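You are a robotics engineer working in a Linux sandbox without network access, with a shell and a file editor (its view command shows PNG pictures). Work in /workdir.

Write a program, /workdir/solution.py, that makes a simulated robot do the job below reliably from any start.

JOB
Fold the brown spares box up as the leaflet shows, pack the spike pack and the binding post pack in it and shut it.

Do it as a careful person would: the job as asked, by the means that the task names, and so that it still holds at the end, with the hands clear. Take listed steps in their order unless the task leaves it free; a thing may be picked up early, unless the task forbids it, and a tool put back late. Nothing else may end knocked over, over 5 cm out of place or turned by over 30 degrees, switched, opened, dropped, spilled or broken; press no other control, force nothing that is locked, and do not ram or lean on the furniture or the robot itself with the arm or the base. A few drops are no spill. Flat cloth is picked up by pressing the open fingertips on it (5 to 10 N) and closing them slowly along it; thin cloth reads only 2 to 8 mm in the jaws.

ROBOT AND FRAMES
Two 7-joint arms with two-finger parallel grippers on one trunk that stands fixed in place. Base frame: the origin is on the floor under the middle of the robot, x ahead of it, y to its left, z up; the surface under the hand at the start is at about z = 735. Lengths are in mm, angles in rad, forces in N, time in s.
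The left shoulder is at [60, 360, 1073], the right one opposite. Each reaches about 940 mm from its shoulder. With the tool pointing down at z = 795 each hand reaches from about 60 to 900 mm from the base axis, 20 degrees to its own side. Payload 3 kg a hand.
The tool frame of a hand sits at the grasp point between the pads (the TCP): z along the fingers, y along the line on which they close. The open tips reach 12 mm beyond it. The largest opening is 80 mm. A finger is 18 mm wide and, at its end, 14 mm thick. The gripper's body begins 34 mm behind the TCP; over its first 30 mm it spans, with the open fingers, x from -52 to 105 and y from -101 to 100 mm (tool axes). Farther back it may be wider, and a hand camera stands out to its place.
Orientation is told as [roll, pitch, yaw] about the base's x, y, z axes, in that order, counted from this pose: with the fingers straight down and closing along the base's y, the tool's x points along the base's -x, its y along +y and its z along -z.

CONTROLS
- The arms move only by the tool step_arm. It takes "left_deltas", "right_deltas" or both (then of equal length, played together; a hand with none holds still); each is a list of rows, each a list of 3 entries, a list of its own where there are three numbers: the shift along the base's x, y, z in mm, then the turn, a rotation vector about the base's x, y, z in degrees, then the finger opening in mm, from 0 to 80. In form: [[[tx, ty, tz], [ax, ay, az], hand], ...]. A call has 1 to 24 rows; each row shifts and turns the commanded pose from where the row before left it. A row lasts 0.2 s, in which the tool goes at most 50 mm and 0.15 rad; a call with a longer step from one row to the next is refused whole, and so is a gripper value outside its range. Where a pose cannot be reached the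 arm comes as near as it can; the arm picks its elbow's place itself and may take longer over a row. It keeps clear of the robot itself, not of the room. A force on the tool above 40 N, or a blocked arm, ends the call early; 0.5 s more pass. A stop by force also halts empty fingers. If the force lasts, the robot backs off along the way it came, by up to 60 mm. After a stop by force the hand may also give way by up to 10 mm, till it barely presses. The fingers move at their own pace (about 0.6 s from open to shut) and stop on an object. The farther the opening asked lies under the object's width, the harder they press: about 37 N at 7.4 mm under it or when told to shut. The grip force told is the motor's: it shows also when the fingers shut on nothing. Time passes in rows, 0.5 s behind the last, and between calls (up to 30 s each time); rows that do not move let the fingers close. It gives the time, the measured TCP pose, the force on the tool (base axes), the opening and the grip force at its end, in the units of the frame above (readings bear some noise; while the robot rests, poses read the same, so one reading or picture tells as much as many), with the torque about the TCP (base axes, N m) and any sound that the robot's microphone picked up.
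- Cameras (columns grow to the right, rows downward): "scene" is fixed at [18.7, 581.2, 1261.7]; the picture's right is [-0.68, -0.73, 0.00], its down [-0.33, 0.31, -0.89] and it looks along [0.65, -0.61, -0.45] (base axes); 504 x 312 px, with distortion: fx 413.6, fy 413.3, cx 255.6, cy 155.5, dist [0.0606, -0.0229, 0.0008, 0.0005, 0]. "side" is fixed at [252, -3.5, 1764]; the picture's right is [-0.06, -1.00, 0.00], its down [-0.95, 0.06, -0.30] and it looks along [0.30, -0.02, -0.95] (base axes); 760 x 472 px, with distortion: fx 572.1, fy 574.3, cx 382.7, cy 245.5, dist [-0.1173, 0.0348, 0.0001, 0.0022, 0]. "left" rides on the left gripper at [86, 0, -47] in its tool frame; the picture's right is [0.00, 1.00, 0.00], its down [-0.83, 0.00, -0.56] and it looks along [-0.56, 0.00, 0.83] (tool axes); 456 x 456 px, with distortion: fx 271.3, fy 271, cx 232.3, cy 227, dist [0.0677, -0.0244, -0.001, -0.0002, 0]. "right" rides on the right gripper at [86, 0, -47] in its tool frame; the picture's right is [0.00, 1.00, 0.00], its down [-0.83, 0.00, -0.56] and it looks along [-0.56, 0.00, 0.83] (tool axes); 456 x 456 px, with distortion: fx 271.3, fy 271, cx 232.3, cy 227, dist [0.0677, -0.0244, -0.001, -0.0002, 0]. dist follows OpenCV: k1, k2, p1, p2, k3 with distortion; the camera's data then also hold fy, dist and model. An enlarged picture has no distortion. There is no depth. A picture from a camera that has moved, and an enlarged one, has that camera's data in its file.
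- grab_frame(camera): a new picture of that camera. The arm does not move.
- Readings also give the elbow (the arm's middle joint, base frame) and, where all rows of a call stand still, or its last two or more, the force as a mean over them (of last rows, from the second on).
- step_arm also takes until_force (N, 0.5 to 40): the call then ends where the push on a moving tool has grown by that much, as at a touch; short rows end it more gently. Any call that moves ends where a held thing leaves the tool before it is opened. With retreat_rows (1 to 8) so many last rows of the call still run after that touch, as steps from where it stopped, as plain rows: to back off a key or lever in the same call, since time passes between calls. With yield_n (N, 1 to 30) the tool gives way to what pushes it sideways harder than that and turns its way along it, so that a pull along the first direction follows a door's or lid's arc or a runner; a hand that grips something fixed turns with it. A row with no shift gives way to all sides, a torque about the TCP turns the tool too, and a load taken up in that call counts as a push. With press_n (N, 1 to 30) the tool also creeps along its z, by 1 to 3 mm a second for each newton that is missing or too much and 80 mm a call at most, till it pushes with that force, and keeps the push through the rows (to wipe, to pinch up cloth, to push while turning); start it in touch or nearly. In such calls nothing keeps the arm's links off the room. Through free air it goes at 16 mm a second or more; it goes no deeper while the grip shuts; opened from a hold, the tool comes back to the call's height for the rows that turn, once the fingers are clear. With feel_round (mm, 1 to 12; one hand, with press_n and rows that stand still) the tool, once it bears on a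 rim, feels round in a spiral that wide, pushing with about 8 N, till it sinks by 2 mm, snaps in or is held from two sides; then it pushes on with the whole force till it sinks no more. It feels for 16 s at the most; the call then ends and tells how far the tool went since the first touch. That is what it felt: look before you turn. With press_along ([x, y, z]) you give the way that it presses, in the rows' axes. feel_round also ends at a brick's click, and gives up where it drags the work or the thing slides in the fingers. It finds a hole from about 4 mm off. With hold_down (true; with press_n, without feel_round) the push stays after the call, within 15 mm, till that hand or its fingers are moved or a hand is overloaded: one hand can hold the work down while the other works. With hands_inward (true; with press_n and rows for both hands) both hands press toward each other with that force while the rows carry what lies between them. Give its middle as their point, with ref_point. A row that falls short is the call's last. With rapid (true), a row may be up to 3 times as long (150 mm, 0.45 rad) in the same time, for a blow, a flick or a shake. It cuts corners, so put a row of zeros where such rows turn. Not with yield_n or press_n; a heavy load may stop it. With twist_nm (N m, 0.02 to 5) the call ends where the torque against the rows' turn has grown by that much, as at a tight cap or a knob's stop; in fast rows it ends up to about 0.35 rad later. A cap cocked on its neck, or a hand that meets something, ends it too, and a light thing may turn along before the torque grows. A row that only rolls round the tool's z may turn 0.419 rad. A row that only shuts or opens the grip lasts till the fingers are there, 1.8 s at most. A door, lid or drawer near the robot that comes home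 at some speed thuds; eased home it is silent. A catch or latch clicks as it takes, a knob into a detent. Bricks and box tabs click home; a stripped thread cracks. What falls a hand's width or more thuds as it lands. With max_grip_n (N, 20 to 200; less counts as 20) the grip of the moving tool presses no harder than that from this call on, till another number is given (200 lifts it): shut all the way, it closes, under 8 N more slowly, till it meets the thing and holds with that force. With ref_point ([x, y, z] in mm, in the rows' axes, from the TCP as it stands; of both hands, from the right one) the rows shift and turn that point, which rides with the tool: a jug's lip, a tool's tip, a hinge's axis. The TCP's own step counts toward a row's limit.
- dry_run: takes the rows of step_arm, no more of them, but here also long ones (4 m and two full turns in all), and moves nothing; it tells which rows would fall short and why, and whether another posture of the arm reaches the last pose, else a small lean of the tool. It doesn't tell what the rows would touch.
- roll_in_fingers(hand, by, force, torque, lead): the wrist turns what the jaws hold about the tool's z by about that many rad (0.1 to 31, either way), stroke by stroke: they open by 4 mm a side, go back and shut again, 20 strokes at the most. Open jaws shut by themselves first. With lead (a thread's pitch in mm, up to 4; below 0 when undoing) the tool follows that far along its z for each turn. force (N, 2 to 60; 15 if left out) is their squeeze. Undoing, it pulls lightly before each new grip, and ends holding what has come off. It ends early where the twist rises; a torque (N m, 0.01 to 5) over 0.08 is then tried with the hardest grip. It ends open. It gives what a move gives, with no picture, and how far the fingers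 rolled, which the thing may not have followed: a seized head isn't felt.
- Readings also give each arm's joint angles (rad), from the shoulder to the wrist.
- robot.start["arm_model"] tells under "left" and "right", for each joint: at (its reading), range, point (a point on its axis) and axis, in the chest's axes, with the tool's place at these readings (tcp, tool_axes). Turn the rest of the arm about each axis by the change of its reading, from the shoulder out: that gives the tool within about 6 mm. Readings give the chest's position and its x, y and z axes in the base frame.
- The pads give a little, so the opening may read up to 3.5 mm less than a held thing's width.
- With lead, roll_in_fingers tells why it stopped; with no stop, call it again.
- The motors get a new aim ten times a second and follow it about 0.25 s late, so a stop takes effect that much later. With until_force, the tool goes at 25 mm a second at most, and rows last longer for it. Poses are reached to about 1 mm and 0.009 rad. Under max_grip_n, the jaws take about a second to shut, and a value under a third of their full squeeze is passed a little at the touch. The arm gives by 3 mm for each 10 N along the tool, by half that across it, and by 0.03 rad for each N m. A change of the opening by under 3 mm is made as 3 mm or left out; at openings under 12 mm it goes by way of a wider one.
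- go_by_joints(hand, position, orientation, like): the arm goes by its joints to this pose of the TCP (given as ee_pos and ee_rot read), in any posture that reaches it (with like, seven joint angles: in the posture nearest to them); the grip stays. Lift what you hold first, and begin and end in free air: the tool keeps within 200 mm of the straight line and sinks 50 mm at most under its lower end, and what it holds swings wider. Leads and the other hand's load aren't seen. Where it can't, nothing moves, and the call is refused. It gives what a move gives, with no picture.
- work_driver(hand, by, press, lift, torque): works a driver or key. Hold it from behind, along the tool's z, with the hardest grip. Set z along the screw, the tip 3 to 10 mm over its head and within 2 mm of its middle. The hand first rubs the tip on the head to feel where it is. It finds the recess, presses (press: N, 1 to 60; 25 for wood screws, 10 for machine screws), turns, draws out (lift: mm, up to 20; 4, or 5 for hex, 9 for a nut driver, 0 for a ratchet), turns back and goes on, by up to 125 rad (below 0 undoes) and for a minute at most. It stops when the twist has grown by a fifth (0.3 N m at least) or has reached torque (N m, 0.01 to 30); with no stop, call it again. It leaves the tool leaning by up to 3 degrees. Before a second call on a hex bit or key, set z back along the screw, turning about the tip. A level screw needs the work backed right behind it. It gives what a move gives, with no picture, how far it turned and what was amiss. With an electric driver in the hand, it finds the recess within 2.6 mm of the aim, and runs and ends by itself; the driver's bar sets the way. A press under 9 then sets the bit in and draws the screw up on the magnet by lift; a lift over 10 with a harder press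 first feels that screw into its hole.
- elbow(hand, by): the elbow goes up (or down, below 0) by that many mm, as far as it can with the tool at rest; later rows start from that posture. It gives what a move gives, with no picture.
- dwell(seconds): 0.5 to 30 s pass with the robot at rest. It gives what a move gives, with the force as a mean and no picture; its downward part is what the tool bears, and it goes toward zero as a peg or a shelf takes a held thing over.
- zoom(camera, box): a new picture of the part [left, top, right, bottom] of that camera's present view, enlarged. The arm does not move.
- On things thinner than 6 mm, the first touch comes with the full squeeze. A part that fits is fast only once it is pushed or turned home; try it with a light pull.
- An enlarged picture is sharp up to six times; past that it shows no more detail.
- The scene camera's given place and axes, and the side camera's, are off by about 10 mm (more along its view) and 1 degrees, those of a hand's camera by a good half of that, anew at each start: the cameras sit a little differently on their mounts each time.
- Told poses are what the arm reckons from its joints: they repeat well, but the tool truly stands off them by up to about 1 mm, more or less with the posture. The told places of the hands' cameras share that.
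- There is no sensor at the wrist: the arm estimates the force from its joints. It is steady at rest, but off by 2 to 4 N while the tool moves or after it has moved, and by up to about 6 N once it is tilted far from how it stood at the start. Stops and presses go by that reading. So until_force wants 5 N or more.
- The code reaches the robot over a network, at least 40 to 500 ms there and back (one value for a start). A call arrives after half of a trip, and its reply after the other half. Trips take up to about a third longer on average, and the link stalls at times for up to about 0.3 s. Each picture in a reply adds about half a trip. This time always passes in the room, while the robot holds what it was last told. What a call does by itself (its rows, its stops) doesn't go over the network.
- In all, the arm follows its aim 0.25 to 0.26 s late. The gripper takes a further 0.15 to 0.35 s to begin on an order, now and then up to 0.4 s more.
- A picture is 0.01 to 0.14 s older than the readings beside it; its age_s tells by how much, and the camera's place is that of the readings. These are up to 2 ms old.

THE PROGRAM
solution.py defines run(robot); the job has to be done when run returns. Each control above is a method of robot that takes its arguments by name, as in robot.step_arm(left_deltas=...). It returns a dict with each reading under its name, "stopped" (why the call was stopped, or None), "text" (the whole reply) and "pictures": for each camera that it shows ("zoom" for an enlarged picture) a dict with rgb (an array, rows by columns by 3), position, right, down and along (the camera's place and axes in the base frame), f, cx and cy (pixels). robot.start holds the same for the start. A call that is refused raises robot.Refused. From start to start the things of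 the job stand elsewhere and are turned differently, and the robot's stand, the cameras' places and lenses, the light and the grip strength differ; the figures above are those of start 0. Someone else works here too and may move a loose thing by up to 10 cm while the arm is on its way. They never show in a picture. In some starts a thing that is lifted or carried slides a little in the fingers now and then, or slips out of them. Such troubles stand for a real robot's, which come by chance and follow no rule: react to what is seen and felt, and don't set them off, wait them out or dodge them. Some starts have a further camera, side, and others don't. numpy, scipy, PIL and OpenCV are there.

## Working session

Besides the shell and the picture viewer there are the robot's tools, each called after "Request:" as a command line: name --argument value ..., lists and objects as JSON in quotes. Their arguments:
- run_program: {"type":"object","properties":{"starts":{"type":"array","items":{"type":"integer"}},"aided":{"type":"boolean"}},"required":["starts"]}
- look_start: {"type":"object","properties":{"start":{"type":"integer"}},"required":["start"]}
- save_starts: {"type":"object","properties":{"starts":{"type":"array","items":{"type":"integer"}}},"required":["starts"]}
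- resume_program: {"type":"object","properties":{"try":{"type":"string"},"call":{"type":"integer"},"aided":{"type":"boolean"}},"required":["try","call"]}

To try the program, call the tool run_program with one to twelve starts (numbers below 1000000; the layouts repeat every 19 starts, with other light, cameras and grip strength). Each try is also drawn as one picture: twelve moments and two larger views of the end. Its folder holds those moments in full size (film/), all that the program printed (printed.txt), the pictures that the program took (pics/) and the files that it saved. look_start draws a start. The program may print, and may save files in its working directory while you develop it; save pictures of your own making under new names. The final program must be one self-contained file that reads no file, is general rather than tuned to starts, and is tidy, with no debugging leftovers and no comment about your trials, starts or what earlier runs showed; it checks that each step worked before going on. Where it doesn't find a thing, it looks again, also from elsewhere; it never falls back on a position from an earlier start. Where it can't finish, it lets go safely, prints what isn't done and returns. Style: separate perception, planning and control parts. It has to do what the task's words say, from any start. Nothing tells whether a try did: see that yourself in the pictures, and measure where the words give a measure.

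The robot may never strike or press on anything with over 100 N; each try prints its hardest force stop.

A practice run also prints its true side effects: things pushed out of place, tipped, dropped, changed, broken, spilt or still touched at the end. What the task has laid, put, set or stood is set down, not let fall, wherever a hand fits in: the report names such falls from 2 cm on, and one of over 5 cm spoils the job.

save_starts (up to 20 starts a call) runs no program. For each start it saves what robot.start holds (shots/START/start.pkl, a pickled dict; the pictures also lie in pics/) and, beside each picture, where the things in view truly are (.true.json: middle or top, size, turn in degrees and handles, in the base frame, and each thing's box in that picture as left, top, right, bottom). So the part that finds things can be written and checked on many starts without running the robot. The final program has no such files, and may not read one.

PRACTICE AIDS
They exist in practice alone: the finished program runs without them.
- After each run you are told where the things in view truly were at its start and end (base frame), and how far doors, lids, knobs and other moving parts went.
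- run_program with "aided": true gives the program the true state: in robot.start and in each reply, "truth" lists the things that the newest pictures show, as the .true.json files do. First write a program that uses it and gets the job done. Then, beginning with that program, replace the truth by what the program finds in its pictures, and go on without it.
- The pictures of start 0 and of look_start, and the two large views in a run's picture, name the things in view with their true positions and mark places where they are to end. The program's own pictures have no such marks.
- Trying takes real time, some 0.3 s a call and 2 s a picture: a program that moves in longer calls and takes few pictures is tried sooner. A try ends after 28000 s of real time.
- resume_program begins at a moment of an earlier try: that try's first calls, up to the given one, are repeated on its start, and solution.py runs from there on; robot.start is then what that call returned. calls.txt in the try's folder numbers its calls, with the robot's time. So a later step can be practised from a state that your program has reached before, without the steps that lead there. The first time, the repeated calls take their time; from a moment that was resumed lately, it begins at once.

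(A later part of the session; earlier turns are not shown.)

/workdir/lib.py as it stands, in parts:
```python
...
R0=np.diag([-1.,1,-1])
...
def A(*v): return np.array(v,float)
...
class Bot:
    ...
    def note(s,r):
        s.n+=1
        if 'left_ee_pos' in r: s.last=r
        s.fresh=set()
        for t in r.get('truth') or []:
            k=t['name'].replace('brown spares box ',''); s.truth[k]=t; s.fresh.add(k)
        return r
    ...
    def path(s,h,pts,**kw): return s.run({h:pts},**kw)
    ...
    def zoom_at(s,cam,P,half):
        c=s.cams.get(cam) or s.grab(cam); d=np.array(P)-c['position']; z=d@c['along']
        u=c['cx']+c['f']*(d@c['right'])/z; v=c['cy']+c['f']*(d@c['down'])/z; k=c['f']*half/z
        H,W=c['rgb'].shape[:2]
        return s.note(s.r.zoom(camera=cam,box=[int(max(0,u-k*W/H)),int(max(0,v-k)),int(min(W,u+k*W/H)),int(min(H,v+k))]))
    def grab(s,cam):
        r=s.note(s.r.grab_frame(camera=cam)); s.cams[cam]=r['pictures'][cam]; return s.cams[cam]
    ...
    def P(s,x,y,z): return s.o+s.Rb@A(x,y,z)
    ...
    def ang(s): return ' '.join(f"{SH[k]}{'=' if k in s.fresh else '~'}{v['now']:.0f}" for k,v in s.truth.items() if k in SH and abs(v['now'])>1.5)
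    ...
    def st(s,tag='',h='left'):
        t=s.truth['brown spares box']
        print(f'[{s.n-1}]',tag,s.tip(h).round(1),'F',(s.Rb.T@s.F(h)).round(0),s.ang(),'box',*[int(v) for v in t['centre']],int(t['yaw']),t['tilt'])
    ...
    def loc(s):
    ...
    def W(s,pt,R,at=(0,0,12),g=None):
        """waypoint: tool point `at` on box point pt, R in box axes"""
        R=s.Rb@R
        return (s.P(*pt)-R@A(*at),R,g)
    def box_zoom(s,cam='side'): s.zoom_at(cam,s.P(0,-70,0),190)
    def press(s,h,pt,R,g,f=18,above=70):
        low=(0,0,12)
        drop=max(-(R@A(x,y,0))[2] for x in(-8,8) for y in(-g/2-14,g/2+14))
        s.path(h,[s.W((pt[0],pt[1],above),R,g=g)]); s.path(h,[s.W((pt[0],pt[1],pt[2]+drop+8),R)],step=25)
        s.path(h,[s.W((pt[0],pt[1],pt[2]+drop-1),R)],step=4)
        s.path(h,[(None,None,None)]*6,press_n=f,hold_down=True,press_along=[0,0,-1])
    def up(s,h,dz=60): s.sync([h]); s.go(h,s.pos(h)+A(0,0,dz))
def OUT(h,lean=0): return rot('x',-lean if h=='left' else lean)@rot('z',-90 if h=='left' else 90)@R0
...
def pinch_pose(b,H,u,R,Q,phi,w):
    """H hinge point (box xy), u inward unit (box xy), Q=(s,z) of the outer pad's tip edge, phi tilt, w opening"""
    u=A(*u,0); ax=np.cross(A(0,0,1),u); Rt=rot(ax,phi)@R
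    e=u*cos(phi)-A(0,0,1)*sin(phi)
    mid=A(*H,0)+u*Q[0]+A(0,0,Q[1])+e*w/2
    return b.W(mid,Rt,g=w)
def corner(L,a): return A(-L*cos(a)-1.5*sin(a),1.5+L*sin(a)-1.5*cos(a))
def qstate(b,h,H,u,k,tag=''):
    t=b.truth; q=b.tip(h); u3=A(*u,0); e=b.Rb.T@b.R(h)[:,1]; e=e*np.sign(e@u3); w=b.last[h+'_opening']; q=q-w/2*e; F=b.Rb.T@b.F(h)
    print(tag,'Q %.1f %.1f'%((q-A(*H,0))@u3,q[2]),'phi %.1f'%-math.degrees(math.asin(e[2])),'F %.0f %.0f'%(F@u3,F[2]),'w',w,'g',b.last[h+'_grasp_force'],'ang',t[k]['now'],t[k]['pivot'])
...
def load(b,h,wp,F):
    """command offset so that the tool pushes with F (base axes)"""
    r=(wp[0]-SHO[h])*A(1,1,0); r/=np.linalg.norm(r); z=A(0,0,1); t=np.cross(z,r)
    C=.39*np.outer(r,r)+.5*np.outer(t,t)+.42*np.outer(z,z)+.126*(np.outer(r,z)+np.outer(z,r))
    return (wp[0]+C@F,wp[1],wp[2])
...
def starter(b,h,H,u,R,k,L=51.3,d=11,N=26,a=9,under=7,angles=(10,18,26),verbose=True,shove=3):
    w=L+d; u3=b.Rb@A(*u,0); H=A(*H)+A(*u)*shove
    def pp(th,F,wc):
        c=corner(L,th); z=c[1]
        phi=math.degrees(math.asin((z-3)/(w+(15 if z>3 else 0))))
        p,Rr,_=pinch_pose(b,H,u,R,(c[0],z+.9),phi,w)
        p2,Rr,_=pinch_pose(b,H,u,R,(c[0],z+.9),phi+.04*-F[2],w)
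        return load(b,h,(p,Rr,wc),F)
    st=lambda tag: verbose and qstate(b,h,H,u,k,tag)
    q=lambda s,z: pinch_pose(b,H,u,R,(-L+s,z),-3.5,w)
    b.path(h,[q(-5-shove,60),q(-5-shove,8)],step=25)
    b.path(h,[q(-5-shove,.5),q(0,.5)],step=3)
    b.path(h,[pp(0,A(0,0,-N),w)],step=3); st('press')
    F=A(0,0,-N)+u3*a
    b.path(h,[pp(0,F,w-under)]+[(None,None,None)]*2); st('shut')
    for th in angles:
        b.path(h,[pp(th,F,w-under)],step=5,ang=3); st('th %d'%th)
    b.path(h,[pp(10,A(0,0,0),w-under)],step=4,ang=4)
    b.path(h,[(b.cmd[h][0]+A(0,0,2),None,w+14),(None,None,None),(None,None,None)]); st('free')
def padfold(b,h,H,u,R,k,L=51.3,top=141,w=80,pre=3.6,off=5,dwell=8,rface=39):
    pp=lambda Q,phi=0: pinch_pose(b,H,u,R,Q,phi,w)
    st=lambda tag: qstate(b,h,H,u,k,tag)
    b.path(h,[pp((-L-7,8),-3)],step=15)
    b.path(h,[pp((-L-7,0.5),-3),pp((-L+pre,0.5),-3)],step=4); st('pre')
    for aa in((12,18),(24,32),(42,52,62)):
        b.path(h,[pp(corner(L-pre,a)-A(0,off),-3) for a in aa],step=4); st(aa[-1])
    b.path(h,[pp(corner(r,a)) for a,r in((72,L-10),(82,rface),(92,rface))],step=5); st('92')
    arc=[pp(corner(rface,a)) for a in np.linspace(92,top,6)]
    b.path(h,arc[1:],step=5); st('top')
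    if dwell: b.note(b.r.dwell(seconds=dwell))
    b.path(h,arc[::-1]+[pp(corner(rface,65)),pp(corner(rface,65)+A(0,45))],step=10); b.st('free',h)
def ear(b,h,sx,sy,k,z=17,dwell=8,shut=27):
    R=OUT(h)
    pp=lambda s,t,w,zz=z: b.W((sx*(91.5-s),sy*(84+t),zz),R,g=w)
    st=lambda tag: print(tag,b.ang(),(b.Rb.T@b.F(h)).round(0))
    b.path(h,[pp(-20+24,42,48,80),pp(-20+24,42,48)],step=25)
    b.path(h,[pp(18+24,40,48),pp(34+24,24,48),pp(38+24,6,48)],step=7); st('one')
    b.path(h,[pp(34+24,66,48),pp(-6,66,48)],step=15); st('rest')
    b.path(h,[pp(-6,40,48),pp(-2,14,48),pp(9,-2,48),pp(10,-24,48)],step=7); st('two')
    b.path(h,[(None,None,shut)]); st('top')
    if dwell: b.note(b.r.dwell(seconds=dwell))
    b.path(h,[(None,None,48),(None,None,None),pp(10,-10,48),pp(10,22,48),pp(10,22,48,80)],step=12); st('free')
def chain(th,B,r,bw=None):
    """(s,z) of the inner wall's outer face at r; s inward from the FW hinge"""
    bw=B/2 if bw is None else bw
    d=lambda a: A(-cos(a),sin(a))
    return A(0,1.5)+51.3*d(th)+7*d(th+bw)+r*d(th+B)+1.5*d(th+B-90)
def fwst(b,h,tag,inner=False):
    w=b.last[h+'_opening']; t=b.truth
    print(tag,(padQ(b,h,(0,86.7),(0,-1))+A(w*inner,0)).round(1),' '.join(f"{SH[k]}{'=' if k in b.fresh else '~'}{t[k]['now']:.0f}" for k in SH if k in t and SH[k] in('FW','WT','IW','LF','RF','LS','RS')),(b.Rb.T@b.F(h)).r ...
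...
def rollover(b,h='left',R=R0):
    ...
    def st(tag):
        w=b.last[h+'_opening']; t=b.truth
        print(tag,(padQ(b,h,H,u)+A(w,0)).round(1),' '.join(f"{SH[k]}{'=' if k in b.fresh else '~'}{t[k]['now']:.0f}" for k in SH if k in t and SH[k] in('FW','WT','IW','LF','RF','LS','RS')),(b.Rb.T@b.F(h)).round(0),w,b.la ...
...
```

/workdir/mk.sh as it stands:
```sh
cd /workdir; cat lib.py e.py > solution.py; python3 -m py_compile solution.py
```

```bash
cd /workdir && tail -12 runs/032_start6/calls.txt; head -8 runs/032_start6/printed.txt
cat > e.py <<'EOF'
def run(robot):
    b=Bot(robot); b.grip['right']=80; b.grip['left']=7; b.loc(); h='left'
    for z in(14,10,7,5,3):
        b.path(h,[b.W((0,82,z),R0,g=7),(None,None,None),(None,None,None)],step=3); fwst(b,h,z,True)
    b.path('left',[(None,None,40),(None,None,None),(None,None,None)]); b.up('left',80); b.st()
    b.path('left',[b.W((0,260,150),R0,g=62)]); b.st()
    b.box_zoom(); b.box_zoom('scene')
EOF
sh mk.sh
```

```text
111 248.6 s step_arm
112 250.6 s step_arm
113 253.1 s step_arm
114 255.1 s step_arm
115 257.5 s step_arm
116 259.5 s step_arm
117 261.1 s step_arm
118 262.0 s step_arm
119 263.6 s step_arm
120 263.7 s zoom
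121 263.9 s grab_frame
122 264.0 s zoom
press Q -49.3 0.8 phi -3.1 F -2 19 w 38.5 g 1.3 ang -0.0 [595.0, 7.0, 736.0]
shut Q -49.0 0.7 phi -3.1 F -12 19 w 35.9 g 9.9 ang 0.2 [595.0, 7.0, 736.0]
th 10 Q -48.4 8.3 phi 6.1 F -14 19 w 35.5 g 10.1 ang 8.1 [595.0, 7.0, 736.0]
th 20 Q -46.6 15.9 phi 15.0 F -14 19 w 35.5 g 10.0 ang 13.7 [595.0, 7.0, 737.0]
th 30 Q -43.4 23.4 phi 24.3 F -16 20 w 35.5 g 9.6 ang 20.3 [595.0, 7.0, 737.0]
free Q -54.0 12.3 phi 5.8 F -1 1 w 51.4 g 0.1 ang 6.3 [595.0, 7.0, 737.0]
started [-111.3   12.3] LS=81 RS~77 LF=80 RF=88 FW=0 WT=1 IW=6 [-1.  1.  1.] 51.4 0.1 [593.0, -138.0, 736.0] 0
pre [-106.1    1. ] LS=81 RS~77 LF=80 RF=88 FW=0 WT=1 IW=6 [-1.  7.  4.] 61.8 3.0 [593.0, -138.0, 736.0] 0
```

Request:
resume_program --try "runs/032_start6" --call 116 --aided true

```text
start 6: the program ran to its end; ended at 272 s after 12 calls; force stops 0; side effects: spares box back is still touched; picture: runs/033_start6/film.png
truly, at the start (base frame, mm): brown spares box middle [590.0, -136.0, 736.0], turned 179.0 degrees; spike pack middle [610.0, 122.0, 746.0], turned -73.0 degrees; brown spares box inside top [590.0, -137.0, 738.0], turned 179.0 degrees; binding post pack middle [762.0, 206.0, 746.0], turned 168.0 degrees; oak diffuser block middle [630.0, 445.0, 760.0], turned -85.0 degrees; brown spares box right back ear middle [471.0, -246.0, 736.0], turned to 0.0 degrees (shut 90.0, open 0.0); brown spares box back wall middle [588.0, -248.0, 736.0], turned to -0.0 degrees (shut 90.0, open 0.0); brown spares box right side middle [472.0, -134.0, 736.0], turned to -0.0 degrees (shut 90.0, open 0.0); brown spares box right lid wing middle [479.0, -357.0, 736.0], turned to 0.0 degrees (shut 90.0, open 0.0); cherry diffuser block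 middle [755.0, 445.0, 775.0], turned -86.0 degrees; oak diffuser block middle [630.0, 525.0, 780.0], turned -90.0 degrees; brown spares box lid middle [586.0, -355.0, 736.0], turned to 0.0 degrees (shut 90.0, open 0.0); brown spares box inner wall middle [592.0, 34.0, 736.0], turned to -0.0 degrees (shut 90.0, open 0.0); brown spares box wall top middle [592.0, 5.0, 736.0], turned to -0.0 degrees (shut 90.0, open 0.0); brown spares box right front ear middle [474.0, -21.0, 736.0], turned to -0.0 degrees (shut 90.0, open 0.0); brown spares box left back ear middle [705.0, -249.0, 736.0], turned to 0.0 degrees (shut 90.0, open 0.0)
truly, at the end (base frame, mm): brown spares box middle [594.0, -138.0, 736.0], turned 179.0 degrees; spike pack middle [610.0, 122.0, 746.0], turned -73.0 degrees; brown spares box inside top [594.0, -139.0, 738.0], turned 179.0 degrees; binding post pack middle [762.0, 206.0, 746.0], turned 168.0 degrees; brown spares box back wall middle [592.0, -250.0, 736.0], turned to -0.1 degrees (shut 90.0, open 0.0); brown spares box left back ear middle [660.0, -224.0, 766.0], turned to 86.6 degrees (shut 90.0, open 0.0); brown spares box right back ear middle [525.0, -222.0, 766.0], turned to 86.5 degrees (shut 90.0, open 0.0); brown spares box lid middle [590.0, -357.0, 737.0], turned to 0.5 degrees (shut 90.0, open 0.0); brown spares box left lid wing middle [697.0, -362.0, 737.0], turned to 0.0 degrees (shut 90.0, open 0.0); brown spares box right lid wing middle [483.0, -358.0, 737.0], turned to 0.1 degrees (shut 90.0, open 0.0); brown spares box left side middle [689.0, -139.0, 762.0], turned to 80.9 degrees (shut 90.0, open 0.0); brown spares box right side middle [498.0, -136.0, 762.0], turned to 80.3 degrees (shut 90.0, open 0.0); brown spares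 box wall top middle [596.0, -19.0, 780.0], turned to 34.0 degrees (shut 90.0, open 0.0); brown spares box inner wall middle [595.0, -42.0, 794.0], turned to 69.9 degrees (shut 90.0, open 0.0); brown spares box lid flap middle [588.0, -459.0, 738.0], turned to -0.0 degrees (shut 90.0, open 0.0); brown spares box front wall middle [596.0, -35.0, 757.0], turned to 51.9 degrees (shut 90.0, open 0.0)
truly, parts that move: brown spares box right back ear turns from 90 (shut) to 0 (open) degrees: 0 at the start, 0 to 86.6 on the way, 86.5 at the end; brown spares box back wall turns from 90 (shut) to 0 (open) degrees: -0 at the start, -0.1 to -0 on the way, -0.1 at the end; brown spares box right side turns from 90 (shut) to 0 (open) degrees: -0 at the start, -0 to 88 on the way, 80.3 at the end; brown spares box right lid wing turns from 90 (shut) to 0 (open) degrees: 0 at the start, 0 to 0.1 on the way, 0.1 at the end; brown spares box lid turns from 90 (shut) to 0 (open) degrees: 0 at the start, 0 to 0.5 on the way, 0.5 at the end; brown spares box inner wall turns from 90 (shut) to 0 (open) degrees: -0 at the start, -0 to 121 on the way, 69.9 at the end; brown spares box wall top turns from 90 (shut) to 0 (open) degrees: -0 at the start, -0.1 to 60.6 on the way, 34 at the end; brown spares box right front ear turns from 90 (shut) to 0 (open) degrees: -0 at the start, -0 to 97.5 on the way, 87.6 at the end
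14 [ 8.2 17.9] LS=88 RS=88 LF=90 RF=90 FW=90 WT=59 IW=120 [-6.  3.  9.] 9.2 8.2 [594.0, -138.0, 736.0] 0
10 [ 8.2 16.2] LS=88 RS=88 LF=90 RF=90 FW=90 WT=60 IW=120 [-5.  2. 11.] 9.2 8.8 [594.0, -138.0, 736.0] 0
7 [ 8.1 13.6] LS=88 RS=88 LF=90 RF=90 FW=90 WT=60 IW=119 [-4.  2. 12.] 9.2 8.1 [594.0, -138.0, 736.0] 0
5 [ 8. 11.] LS=88 RS=88 LF=90 RF=90 FW=90 WT=60 IW=119 [-1. -0. 12.] 9.2 8.5 [594.0, -138.0, 736.0] 0
3 [ 8.1 10.6] LS=88 RS=88 LF=90 RF=90 FW=90 WT=61 IW=119 [-2.  3. 14.] 9.2 8.6 [594.0, -138.0, 736.0] 0
[7]  [ 1.4 83.  84.2] F [ 0. -0. -0.] IW=70 FW=52 WT=34 RF=88 LF=85 LB=87 RB=86 RS~88 LS=81 box 594 -138 736 179 0
[8]  [ -1.  261.2 142.8] F [-0.  0.  1.] IW=70 FW=52 WT=34 RF~88 LF~85 LB=87 RB=86 RS=80 LS=81 box 594 -138 736 179 0
```

```bash
cd /workdir && cat > e.py <<'EOF'
def run(robot):
    b=Bot(robot); b.grip['right']=80; b.grip['left']=7; b.loc(); h='left'
    for z in(7,2,-1,-4,-7):
        r=b.path(h,[b.W((0,82,z),R0,g=7),(None,None,None),(None,None,None)],step=3); fwst(b,h,z,True)
        if r['stopped']: break
    b.zoom_at('scene',b.P(0,80,30),110); b.grab('right'); b.grab('left')
    b.path('left',[(None,None,40),(None,None,None),(None,None,None)]); fwst(b,h,'open'); b.up('left',80); b.st()
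    b.path('left',[b.W((0,260,150),R0,g=62)]); b.st()
    b.box_zoom(); b.box_zoom('scene')
EOF
sh mk.sh
```

```text
(no output)
```

Request:
resume_program --try "runs/032_start6" --call 116 --aided true

```text
start 6: the program ran to its end; ended at 273 s after 15 calls; force stops 0; side effects: spares box back is still touched; picture: runs/034_start6/film.png
truly, at the start (base frame, mm): brown spares box middle [590.0, -136.0, 736.0], turned 179.0 degrees; spike pack middle [610.0, 122.0, 746.0], turned -73.0 degrees; brown spares box inside top [590.0, -137.0, 738.0], turned 179.0 degrees; binding post pack middle [762.0, 206.0, 746.0], turned 168.0 degrees; oak diffuser block middle [630.0, 445.0, 760.0], turned -85.0 degrees; brown spares box right back ear middle [471.0, -246.0, 736.0], turned to 0.0 degrees (shut 90.0, open 0.0); brown spares box back wall middle [588.0, -248.0, 736.0], turned to -0.0 degrees (shut 90.0, open 0.0); brown spares box right side middle [472.0, -134.0, 736.0], turned to -0.0 degrees (shut 90.0, open 0.0); brown spares box right lid wing middle [479.0, -357.0, 736.0], turned to 0.0 degrees (shut 90.0, open 0.0); cherry diffuser block middle [755.0, 445.0, 775.0], turned -86.0 degrees; oak diffuser block middle [630.0, 525.0, 780.0], turned -90.0 degrees; brown spares box lid middle [586.0, -355.0, 736.0], turned to 0.0 degrees (shut 90.0, open 0.0); brown spares box inner wall middle [592.0, 34.0, 736.0], turned to -0.0 degrees (shut 90.0, open 0.0); brown spares box wall top middle [592.0, 5.0, 736.0], turned to -0.0 degrees (shut 90.0, open 0.0); brown spares box right front ear middle [474.0, -21.0, 736.0], turned to -0.0 degrees (shut 90.0, open 0.0); brown spares box left back ear middle [705.0, -249.0, 736.0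], turned to 0.0 degrees (shut 90.0, open 0.0)
truly, at the end (base frame, mm): brown spares box middle [594.0, -138.0, 736.0], turned 179.0 degrees; spike pack middle [610.0, 122.0, 746.0], turned -73.0 degrees; brown spares box inside top [594.0, -140.0, 738.0], turned 179.0 degrees; binding post pack middle [762.0, 206.0, 746.0], turned 168.0 degrees; brown spares box back wall middle [592.0, -250.0, 736.0], turned to -0.1 degrees (shut 90.0, open 0.0); brown spares box left back ear middle [660.0, -224.0, 766.0], turned to 86.6 degrees (shut 90.0, open 0.0); brown spares box right back ear middle [525.0, -222.0, 766.0], turned to 86.5 degrees (shut 90.0, open 0.0); brown spares box lid middle [590.0, -357.0, 737.0], turned to 0.6 degrees (shut 90.0, open 0.0); brown spares box left lid wing middle [697.0, -362.0, 737.0], turned to 0.0 degrees (shut 90.0, open 0.0); brown spares box right lid wing middle [483.0, -359.0, 737.0], turned to 0.1 degrees (shut 90.0, open 0.0); brown spares box left side middle [689.0, -139.0, 762.0], turned to 80.9 degrees (shut 90.0, open 0.0); brown spares box right side middle [498.0, -136.0, 762.0], turned to 80.3 degrees (shut 90.0, open 0.0); brown spares box wall top middle [596.0, -20.0, 780.0], turned to 36.9 degrees (shut 90.0, open 0.0); brown spares box inner wall middle [595.0, -43.0, 793.0], turned to 69.9 degrees (shut 90.0, open 0.0); brown spares box lid flap middle [588.0, -460.0, 738.0], turned to -0.0 degrees (shut 90.0, open 0.0); brown spares box front wall middle [596.0, -35.0, 757.0], turned to 51.9 degrees (shut 90.0, open 0.0)
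truly, parts that move: brown spares box right back ear turns from 90 (shut) to 0 (open) degrees: 0 at the start, 0 to 86.5 on the way, 86.5 at the end; brown spares box back wall turns from 90 (shut) to 0 (open) degrees: -0 at the start, -0.1 to -0 on the way, -0.1 at the end; brown spares box right side turns from 90 (shut) to 0 (open) degrees: -0 at the start, -0 to 88.3 on the way, 80.3 at the end; brown spares box right lid wing turns from 90 (shut) to 0 (open) degrees: 0 at the start, 0 to 0.1 on the way, 0.1 at the end; brown spares box lid turns from 90 (shut) to 0 (open) degrees: 0 at the start, 0 to 0.6 on the way, 0.6 at the end; brown spares box inner wall turns from 90 (shut) to 0 (open) degrees: -0 at the start, -0 to 121 on the way, 69.9 at the end; brown spares box wall top turns from 90 (shut) to 0 (open) degrees: -0 at the start, -0 to 68.3 on the way, 36.9 at the end; brown spares box right front ear turns from 90 (shut) to 0 (open) degrees: -0 at the start, -0 to 89.7 on the way, 87.6 at the end
7 [ 8.1 12.6] LS=88 RS=88 FW=90 WT=60 IW=120 [-3.  2. 12.] 9.2 9.1 [594.0, -138.0, 736.0] 0
2 [ 8.  10.4] LS=88 RS=88 FW=90 WT=60 IW=119 [-2.  3. 17.] 9.2 9.5 [594.0, -138.0, 736.0] 0
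-1 [ 8.  10.3] LS=88 RS=88 FW=90 WT=61 IW=119 [-6.  6. 24.] 9.2 9.8 [594.0, -138.0, 736.0] 0
-4 [ 8.  10.1] LS=88 RS=88 FW=90 WT=62 IW=118 [-8.  8. 29.] 9.2 9.8 [594.0, -138.0, 736.0] 0
-7 [8.3 9.6] LS=88 RS=88 FW=90 WT=68 IW=112 [-11.   9.  34.] 9.2 10.4 [594.0, -138.0, 736.0] 0
open [-16.4  11.3] LS=87 RS=87 RF=90 FW=89 WT=57 IW=103 [ 1. -1.  4.] 40.3 0.5 [594.0, -138.0, 736.0] 0
[11]  [ 0.9 83.  73.5] F [0. 0. 2.] IW=70 FW=52 WT=37 LB=87 RB=86 RS=80 LS=81 RF=88 box 594 -138 736 179 0
[12]  [ -2.4 260.3 131.9] F [ 1. -1.  1.] IW=70 FW=52 WT=37 LB=87 RB=86 RS=80 LS=81 RF~88 box 594 -138 736 179 0
```

```bash
cd /workdir && sed -n 96,104p runs/032_start6/calls.txt; cat > e.py <<'EOF'
def run(robot):
    b=Bot(robot); b.grip['right']=80; b.grip['left']=60; b.loc(); h='left'
    H=(0,86.7);u=(0,-1)
    pp=lambda Q,phi=0: pinch_pose(b,H,u,R0,Q,phi,60)
    fwst(b,h,'start')
    for Q in((28,84),(28,74),(27,64),(26,56),(26,51),(26,47)):
        b.path(h,[pp(Q)],step=4); fwst(b,h,Q)
    b.note(b.r.dwell(seconds=6)); fwst(b,h,'dwell')
    b.path(h,[pp(chain(*p)) for p in((80,70,36),(60,55,36),(40,35,36))],step=12); fwst(b,h,'rest')
    b.up(h,60)
    rollover(b)
    for z in(10,5,1):
        r=b.path(h,[b.W((0,82,z),R0,g=7),(None,None,None),(None,None,None)],step=3); fwst(b,h,z,True)
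    b.path('left',[(None,None,40),(None,None,None),(None,None,None)]); fwst(b,h,'open'); b.up('left',80); b.st()
    b.path('left',[b.W((0,260,150),R0,g=62)]); b.st()
    b.box_zoom(); b.box_zoom('scene')
EOF
sh mk.sh
```

```text
96 219.0 s step_arm
97 220.8 s step_arm
98 222.6 s step_arm
99 224.7 s step_arm
100 226.7 s step_arm
101 233.3 s dwell
102 235.8 s step_arm
103 236.9 s step_arm
104 238.9 s step_arm
```

Request:
resume_program --try "runs/032_start6" --call 99 --aided true

```text
start 6: the program ran to its end; ended at 272 s after 31 calls; force stops 0; side effects: spares box back is still touched; picture: runs/035_start6/film.png
truly, at the start (base frame, mm): brown spares box middle [590.0, -136.0, 736.0], turned 179.0 degrees; spike pack middle [610.0, 122.0, 746.0], turned -73.0 degrees; brown spares box inside top [590.0, -137.0, 738.0], turned 179.0 degrees; binding post pack middle [762.0, 206.0, 746.0], turned 168.0 degrees; oak diffuser block middle [630.0, 445.0, 760.0], turned -85.0 degrees; brown spares box right back ear middle [471.0, -246.0, 736.0], turned to 0.0 degrees (shut 90.0, open 0.0); brown spares box back wall middle [588.0, -248.0, 736.0], turned to -0.0 degrees (shut 90.0, open 0.0); brown spares box right side middle [472.0, -134.0, 736.0], turned to -0.0 degrees (shut 90.0, open 0.0); brown spares box right lid wing middle [479.0, -357.0, 736.0], turned to 0.0 degrees (shut 90.0, open 0.0); cherry diffuser block middle [755.0, 445.0, 775.0], turned -86.0 degrees; oak diffuser block middle [630.0, 525.0, 780.0], turned -90.0 degrees; brown spares box lid middle [586.0, -355.0, 736.0], turned to 0.0 degrees (shut 90.0, open 0.0); brown spares box inner wall middle [592.0, 34.0, 736.0], turned to -0.0 degrees (shut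 90.0, open 0.0); brown spares box wall top middle [592.0, 5.0, 736.0], turned to -0.0 degrees (shut 90.0, open 0.0); brown spares box right front ear middle [474.0, -21.0, 736.0], turned to -0.0 degrees (shut 90.0, open 0.0); brown spares box left back ear middle [705.0, -249.0, 736.0], turned to 0.0 degrees (shut 90.0, open 0.0)
truly, at the end (base frame, mm): brown spares box middle [593.0, -138.0, 737.0], turned 179.0 degrees; spike pack middle [610.0, 122.0, 746.0], turned -73.0 degrees; brown spares box inside top [593.0, -139.0, 738.0], turned 179.0 degrees; binding post pack middle [762.0, 206.0, 746.0], turned 168.0 degrees; brown spares box back wall middle [592.0, -250.0, 736.0], turned to -0.1 degrees (shut 90.0, open 0.0); brown spares box left back ear middle [659.0, -224.0, 766.0], turned to 86.6 degrees (shut 90.0, open 0.0); brown spares box right back ear middle [524.0, -222.0, 766.0], turned to 86.4 degrees (shut 90.0, open 0.0); brown spares box lid middle [590.0, -357.0, 737.0], turned to 0.6 degrees (shut 90.0, open 0.0); brown spares box left lid wing middle [697.0, -362.0, 737.0], turned to 0.0 degrees (shut 90.0, open 0.0); brown spares box right lid wing middle [483.0, -359.0, 737.0], turned to 0.1 degrees (shut 90.0, open 0.0); brown spares box left side middle [689.0, -139.0, 762.0], turned to 80.9 degrees (shut 90.0, open 0.0); brown spares box right side middle [498.0, -136.0, 762.0], turned to 80.3 degrees (shut 90.0, open 0.0); brown spares box wall top middle [595.0, -19.0, 780.0], turned to 32.6 degrees (shut 90.0, open 0.0); brown spares box inner wall middle [595.0, -42.0, 794.0], turned to 69.5 degrees (shut 90.0, open 0.0); brown spares box lid flap middle [589.0, -459.0, 738.0], turned to -0.0 degrees (shut 90.0, open 0.0); brown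 spares box front wall middle [595.0, -35.0, 757.0], turned to 52.0 degrees (shut 90.0, open 0.0)
truly, parts that move: brown spares box right back ear turns from 90 (shut) to 0 (open) degrees: 0 at the start, 0 to 86.6 on the way, 86.4 at the end; brown spares box back wall turns from 90 (shut) to 0 (open) degrees: -0 at the start, -0.1 to -0 on the way, -0.1 at the end; brown spares box right side turns from 90 (shut) to 0 (open) degrees: -0 at the start, -0 to 88 on the way, 80.3 at the end; brown spares box right lid wing turns from 90 (shut) to 0 (open) degrees: 0 at the start, 0 to 0.1 on the way, 0.1 at the end; brown spares box lid turns from 90 (shut) to 0 (open) degrees: 0 at the start, 0 to 0.7 on the way, 0.6 at the end; brown spares box inner wall turns from 90 (shut) to 0 (open) degrees: -0 at the start, -0 to 121.4 on the way, 69.5 at the end; brown spares box wall top turns from 90 (shut) to 0 (open) degrees: -0 at the start, -0.1 to 60.8 on the way, 32.6 at the end; brown spares box right front ear turns from 90 (shut) to 0 (open) degrees: -0 at the start, -0 to 94.6 on the way, 88 at the end
0
(27, 64) [29.4 69. ] LS=80 RS=79 LF=87 RF=88 FW=78 WT=53 IW=32 [-1. -1.  8.] 59.9 0.1 [593.0, -138.0, 736.0] 0
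(26, 56) [29.4 62.9] LS=80 RS=80 LF=87 RF=87 FW=77 WT=41 IW=55 [ 1. -3. 12.] 59.9 0.0 [594.0, -138.0, 736.0] 0
(26, 51) [29.9 60. ] LS=80 RS=80 LF=87 RF=87 FW=78 WT=34 IW=66 [ 0. -5. 15.] 59.6 0.1 [594.0, -138.0, 736.0] 0
(26, 47) [30.7 56.8] LS=82 RS=82 LF=87 RF=87 FW=78 WT=37 IW=68 [-1. -5. 16.] 59.6 0.2 [594.0, -138.0, 736.0] 0
dwell [30.4 54.2] LS=84 RS=84 LF=88 RF=88 FW=78 WT=41 IW=68 [ 0. -5. 12.] 59.6 0.1 [594.0, -138.0, 736.0] 0
rest [-53.2  74.9] LS=81 RS~84 LF=85 RF=86 FW=43 WT=26 IW=38 [-1. -1.  1.] 60.7 0.2 [594.0, -138.0, 736.0] 0
(70, 62, 36) [-5.8 82.5] LS=81 RS~84 LF=85 RF=86 FW=64 WT=32 IW=44 [1. 2. 2.] 50.3 0.1 [594.0, -138.0, 736.0] 0
(90, 85, 37) [28. 60.] LS=80 RS=80 LF=89 RF=91 FW=85 WT=39 IW=54 [-0.  1.  3.] 50.3 0.0 [594.0, -138.0, 736.0] 0
90 [30.9 55.1] LS=81 RS=81 LF=92 RF=95 FW=89 WT=36 IW=63 [-0. -1.  8.] 50.7 0.1 [594.0, -138.0, 736.0] 0
110 [31.3 47.5] LS=83 RS=83 LF=94 RF=94 FW=91 WT=39 IW=74 [-0.  1.  8.] 32.6 0.1 [594.0, -138.0, 736.0] 0
125 [31.2 41.1] LS=84 RS=84 LF=93 RF=93 FW=91 WT=38 IW=85 [ 2. -0. 11.] 32.6 0.2 [594.0, -138.0, 736.0] 0
140 [27.5 33.1] LS=85 RS=85 LF=92 RF=92 FW=91 WT=41 IW=97 [ 1.  0. 10.] 29.2 2.3 [594.0, -138.0, 736.0] 0
155 [22.3 27.3] LS=86 RS=86 LF=91 RF=91 FW=90 WT=46 IW=105 [ 1.  1. 10.] 24.1 4.1 [594.0, -138.0, 736.0] 0
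168 [15.7 22.6] LS=87 RS=87 LF=90 RF=90 FW=90 WT=52 IW=112 [0. 1. 9.] 17.8 4.6 [594.0, -138.0, 736.0] 0
  ! stopped in row 3 (left hand): the held thing left the tool; the commanded pose is now the measured one
180 [ 7.4 20.5] LS=88 RS=88 LF=90 RF=90 FW=90 WT=58 IW=121 [ 1. -1. -0.] 8.9 18.0 [593.0, -138.0, 736.0] 0
186 [ 7.3 20.4] LS=88 RS=88 LF=90 RF=90 FW=90 WT=59 IW=120 [ 2. -2.  2.] 8.9 8.5 [593.0, -138.0, 736.0] 0
10 [ 7.3 15.8] LS=88 RS=88 LF=90 RF=90 FW=90 WT=60 IW=120 [-3.  6. 13.] 9.2 9.1 [593.0, -138.0, 736.0] 0
5 [ 7.4 11. ] LS=88 RS=88 LF=90 RF=90 FW=90 WT=60 IW=119 [-2.  6. 12.] 9.2 8.9 [593.0, -138.0, 736.0] 0
1 [ 7.4 10.5] LS=88 RS=88 LF=90 RF=90 FW=90 WT=61 IW=119 [-5.  8. 20.] 9.2 8.5 [593.0, -138.0, 736.0] 0
open [-16.9  11.4] LS=87 RS=87 LF=90 RF=90 FW=89 WT=53 IW=106 [-0. -0.  4.] 40.3 0.6 [593.0, -138.0, 736.0] 0
[27]  [-0.1 82.9 80.7] F [-0.  0. -1.] IW=70 WT=33 LB=87 RB=86 FW=52 RF=88 LF=85 RS=80 LS=81 box 593 -138 737 179 0
[28]  [ -3.7 258.2 139.4] F [-0. -0.  1.] IW=70 WT=33 LB=87 RB=86 FW=52 RF~88 LF~85 RS=80 LS=81 box 593 -138 736 179 0
```

```bash
cd /workdir && grep -n -E "(LB|RB|LF|RF)[=~]-[0-9]" runs/*/printed.txt | head -20; for r in 013 014 015 016; do ls runs | grep $r; done
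```

```text
runs/015_start6/printed.txt:7:[17] 150 [-71.8 -48.8  25.9] F [-14.  -2.  11.] RS=143 RB=-17 RF=-17 box 594 -138 736 180 0
runs/015_start6/printed.txt:8:[20]    free [-150.5  -49.    15.2] F [-2. -1.  2.] RS=74 RB=-6 RF=-6 box 594 -138 736 180 0
runs/015_start6/printed.txt:9:[23] 170 [-66.5 -49.1  16.1] F [-12.  -3.  14.] RS=160 RB=-71 RF=-71 box 594 -138 736 180 0
runs/015_start6/printed.txt:10:[26]    free [-151.1  -48.7   14.9] F [-2.  0.  2.] RS=84 RB=-35 RF=-35 box 594 -138 736 180 0
runs/015_start6/printed.txt:11:[27] later [-151.1  -48.7   14.9] F [-2.  0.  2.] RS=84 RB=-35 RF=-35 box 594 -138 736 180 0
013_start6
014_start6
015_start6
016_start6
```

```bash
cd /workdir && cat runs/015_start6/printed.txt | cut -c1-200; echo; cat runs/014_start6/printed.txt | cut -c1-200 | tail -20; echo; grep -n "" runs/025_start6/printed.txt | cut -c1-160 | tail -32; sed -n '/^def run/,$p' runs/015_start6/solution.py
```

```text
[2] 90 [-106.8  -48.6   42.2] F [-5. -1.  2.] RS=89 box 594 -137 736 179 0
[4]    free [-150.8  -49.    15.6] F [-0. -0.  1.] RS=44 box 594 -137 736 179 0
[6] again [-105.3  -48.6   42.3] F [-5.  1.  4.] RS=91 box 594 -137 736 179 0
[8]    free [-150.7  -48.9   16.1] F [-1. -1.  1.] RS=53 box 594 -138 736 179 0
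[11] 120 [-85.6 -48.6  37.2] F [-4.  2.  2.] RS=120 box 594 -138 736 179 0
[14]    free [-150.9  -49.1   15.3] F [-0. -1.  1.] RS=61 box 594 -138 736 179 0
[17] 150 [-71.8 -48.8  25.9] F [-14.  -2.  11.] RS=143 RB=-17 RF=-17 box 594 -138 736 180 0
[20]    free [-150.5  -49.    15.2] F [-2. -1.  2.] RS=74 RB=-6 RF=-6 box 594 -138 736 180 0
[23] 170 [-66.5 -49.1  16.1] F [-12.  -3.  14.] RS=160 RB=-71 RF=-71 box 594 -138 736 180 0
[26]    free [-151.1  -48.7   14.9] F [-2.  0.  2.] RS=84 RB=-35 RF=-35 box 594 -138 736 180 0
[27] later [-151.1  -48.7   14.9] F [-2.  0.  2.] RS=84 RB=-35 RF=-35 box 594 -138 736 180 0

[9] 60 [-125.5  -50.4   42.3] F [-6. -4.  5.] RS=60 box 594 -137 736 179 0
[11]    free [-164.6  -48.7   42.3] F [-1. -1.  1.] RS=27 box 594 -137 736 179 0
  ! stopped in row 1 (left hand): the force on the tool passed its limit at 40 N (the readings are from after the stop); the commanded pose is now the measured one
[15] 90 [-109.7  -50.    45.4] F [-0.  0.  1.] RS=28 box 614 -136 737 -178 0
[17]    free [-165.8  -49.9   45.7] F [-1. -1.  1.] RS=28 box 615 -136 737 -178 0
[21] 90 [-110.3  -50.5   45.6] F [-1. -1.  2.] RS=28 box 618 -136 736 -178 0
[23]    free [-165.5  -49.9   45.8] F [-1. -1.  2.] RS=28 box 618 -136 736 -178 0
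[27] 120 [-88.2 -50.9  41.2] F [-0. -1.  1.] RS=28 box 618 -136 736 -178 0
[30]    free [-165.5  -50.3   45.4] F [-1. -1.  2.] RS=28 box 618 -137 736 -178 0
[35] 150 [-71.1 -51.1  26.7] F [-0. -0.  1.] RS=28 box 618 -137 736 -178 0
[38]    free [-165.5  -50.1   44.5] F [-1. -1.  1.] RS=28 box 618 -137 736 -178 0
[39] later [-165.5  -50.1   44.5] F [-1. -1.  1.] RS=28 box 618 -137 736 -178 0

1:press Q -51.9 1.1 phi -2.0 F -5 19 w 61.8 g 0.0 ang 0.0 [681.0, -137.0, 736.0]
2:shut Q -51.5 1.4 phi -1.7 F -13 17 w 61.4 g 12.6 ang 0.3 [681.0, -137.0, 736.0]
3:th 10 Q -50.5 9.3 phi 5.4 F -13 16 w 61.0 g 11.1 ang 9.5 [681.0, -138.0, 736.0]
4:th 18 Q -48.7 15.5 phi 10.5 F -12 15 w 60.7 g 10.7 ang 16.7 [680.0, -138.0, 736.0]
5:th 26 Q -45.9 22.3 phi 15.8 F -16 15 w 59.6 g 8.5 ang 24.9 [680.0, -138.0, 736.0]
6:free Q -58.4 12.3 phi 4.5 F 0 1 w 76.6 g 0.0 ang 8.4 [680.0, -138.0, 736.0]
7:pre Q -50.0 1.2 phi -2.6 F -5 0 w 79.9 g 0.1 ang 8.8 [680.0, -138.0, 737.0]
8:18 Q -48.0 9.6 phi -2.7 F -6 -0 w 79.9 g 0.2 ang 18.2 [679.0, -139.0, 737.0]
9:32 Q -43.4 19.6 phi -3.1 F -6 -1 w 79.9 g 0.3 ang 30.2 [679.0, -140.0, 737.0]
10:62 Q -25.5 38.4 phi -2.9 F -3 1 w 79.9 g 0.0 ang 59.8 [679.0, -140.0, 737.0]
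11:92 Q -1.4 41.8 phi 0.3 F -2 1 w 79.9 g 0.0 ang 89.4 [679.0, -140.0, 736.0]
12:top Q 27.7 30.2 phi 0.6 F -3 6 w 79.9 g 0.1 ang 135.4 [679.0, -140.0, 736.0]
13:[18] free [69.2 32.8 81.2] F [-0. -1. -0.] LS=80 box 587 -137 736 178 0
14:press Q -51.6 -0.8 phi -3.3 F -4 21 w 62.2 g 0.7 ang 0.0 [496.0, -134.0, 736.0]
15:shut Q -50.9 -0.3 phi -2.9 F -12 22 w 61.4 g 12.7 ang 0.5 [496.0, -134.0, 736.0]
16:th 10 Q -49.5 7.5 phi 4.0 F -11 22 w 61.0 g 12.0 ang 9.3 [497.0, -134.0, 736.0]
17:th 18 Q -48.6 13.8 phi 9.3 F -12 20 w 60.7 g 10.9 ang 16.4 [497.0, -134.0, 736.0]
18:th 26 Q -46.1 20.2 phi 14.5 F -15 22 w 59.9 g 9.2 ang 23.9 [498.0, -134.0, 736.0]
19:free Q -57.4 12.9 phi 4.6 F -0 1 w 76.2 g 0.0 ang 7.7 [498.0, -135.0, 736.0]
20:pre Q -49.7 0.0 phi -2.7 F -5 1 w 79.9 g 0.0 ang 7.1 [498.0, -135.0, 736.0]
21:18 Q -47.8 8.3 phi -2.8 F -5 1 w 79.9 g 0.0 ang 16.0 [499.0, -135.0, 737.0]
22:32 Q -43.8 19.3 phi -2.7 F -7 -1 w 79.9 g 0.0 ang 24.9 [500.0, -135.0, 741.0]
23:62 Q -25.3 38.0 phi -2.5 F -6 1 w 79.9 g 0.1 ang 56.9 [501.0, -136.0, 738.0]
24:92 Q -1.2 41.5 phi 0.4 F -5 3 w 79.9 g 0.1 ang 86.7 [501.0, -136.0, 736.0]
25:top Q 29.3 29.8 phi 0.5 F -3 7 w 79.9 g 0.0 ang 135.0 [501.0, -136.0, 736.0]
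26:[36] free [-69.   32.5  81.2] F [-0. -2.  1.] WT=2 LS=80 RS=80 box 593 -137 737 179 0
def run(robot):
    b=Bot(robot); b.o=A(594,-137,735); b.Rb=rot('z',-1)
    h='right'; Y=-50
    def edge(a): return (b.P(-91-51*cos(a)-14-1.5*sin(a),Y,10+51*sin(a)),None,None)
    def face(q,r=40): return (b.P(-91-r*cos(q)-15-1.5*sin(q),Y,12+1.5+r*sin(q)-1.5*cos(q)),None,None)
    b.path(h,[edge(a) for a in (65,70,75,80)]+[face(85),face(90)],step=5); b.grab('side'); b.st(90,h)
    def free():
        b.path(h,[face(85)]+[edge(a) for a in range(80,19,-10)],step=10); b.grab('side'); b.st('   free',h)
    def back():
        b.path(h,[edge(a) for a in range(30,81,10)]+[face(85),face(90)],step=10)
    free(); back(); b.grab('side'); b.st('again',h); b.r.dwell(seconds=25); free()
    for a in (120,150,170):
        pts=[face(q) for q in range(90,a+1,10)]
        back(); b.path(h,pts,step=5); b.grab('side'); b.st(a,h); b.path(h,pts[::-1]); free()
    b.r.dwell(seconds=25); b.grab('side'); b.st('later',h)
```

```bash
cd /workdir
python3 - <<'EOF'
s=open('/workdir/lib.py').read()
i=s.index("    def pp(th,F,wc):"); j=s.index("    st=lambda tag: verbose")
s=s[:i]+'''    def pp(th,F,un):
        c=corner(L,th); z=c[1]; dz=z-3; ds=d+15-c[0]
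        phi=math.degrees(math.atan2(dz,ds if z>3 else w)); wt=math.hypot(dz,ds)-15
        p,Rr,_=pinch_pose(b,H,u,R,(c[0],z+.9),phi,wt)
        return load(b,h,(p,Rr,wt-un),F)
'''+s[j:]
s=s.replace("pp(0,A(0,0,-N),w)","pp(0,A(0,0,-N),0)").replace("pp(0,F,w-under)","pp(0,F,under)").replace("pp(th,F,w-under)","pp(th,F,under)").replace("pp(10,A(0,0,0),w-under)","pp(angles[-1]*.42,A(0,0,0),under)")
i=s.index("def padfold"); j=s.index("def ear(")
s=s[:i]+'''def padfold(b,h,H,u,R,k,L=51.3,top=141,w=80,pre=3,off=7,dwell=8,rface=39,a0=18):
    pp=lambda Q,phi=0: pinch_pose(b,H,u,R,Q,phi,w)
    st=lambda tag: (qstate(b,h,H,u,k,tag),print('     ',b.ang()))
    b.path(h,[pp((-L-7,20),-3)],step=15)
    b.path(h,[pp((-L-7,2),-3),pp(corner(L-1,a0)-A(0,11),-3)],step=5); st('pre')
    for aa in((26,34),(44,54,64)):
        b.path(h,[pp(corner(L-pre,a)-A(0,off+2*(a<30)),-3) for a in aa],step=4); st(aa[-1])
    b.path(h,[pp(corner(r,a)) for a,r in((72,L-10),(82,rface),(92,rface))],step=5)
    arc=[pp(corner(rface,a)) for a in np.linspace(92,141,6)]
    b.path(h,arc[1:],step=5); st('141')
    for a in range(149,top+1,8):
        b.path(h,[pp(corner(rface,a))]+[(None,None,None)]*2,step=3); st(a)
    if dwell: b.note(b.r.dwell(seconds=dwell)); st('dwell')
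    b.path(h,arc[::-1]+[pp(corner(rface,65)),pp(corner(rface,65)+A(0,45))],step=10); b.st('free',h)
'''+s[j:]
open('/workdir/lib.py','w').write(s)
EOF
sed -n '/^def run/,$p' runs/025_start6/solution.py
cat > e.py <<'EOF'
def run(robot):
    b=Bot(robot); b.grip['left']=45; b.grab('side'); b.loc()
    b.up('left',30)
    b.press('left',(0,163,3),OUT('left',5),45,19,above=40)
    h='right'; R=OUT(h)
    for sx,k,top in((1,'left side',165),(-1,'right side',173)):
        b.grab('side'); b.loc()
        H=(sx*91.5,20);u=(-sx,0)
        b.path(h,[b.W((sx*115,20,100),R,g=62)])
        starter(b,h,H,u,R,k,shove=1,angles=(10,20,31,42)); b.loc()
        padfold(b,h,H,u,R,k,top=top)
    b.path(h,[b.W((0,-200,150),R)])
    b.box_zoom(); b.box_zoom('scene')
EOF
sh mk.sh
```

```text
def run(robot):
    b=Bot(robot); b.grip['left']=45; h='right'; R=OUT(h)
    for H,u,k in(((91.5,32),(-1,0),'left side'),((-91.5,32),(1,0),'right side')):
        b.loc(); starter(b,h,H,u,R,k,shove=1)
        b.loc(); padfold(b,h,H,u,R,k)
    b.box_zoom()
```

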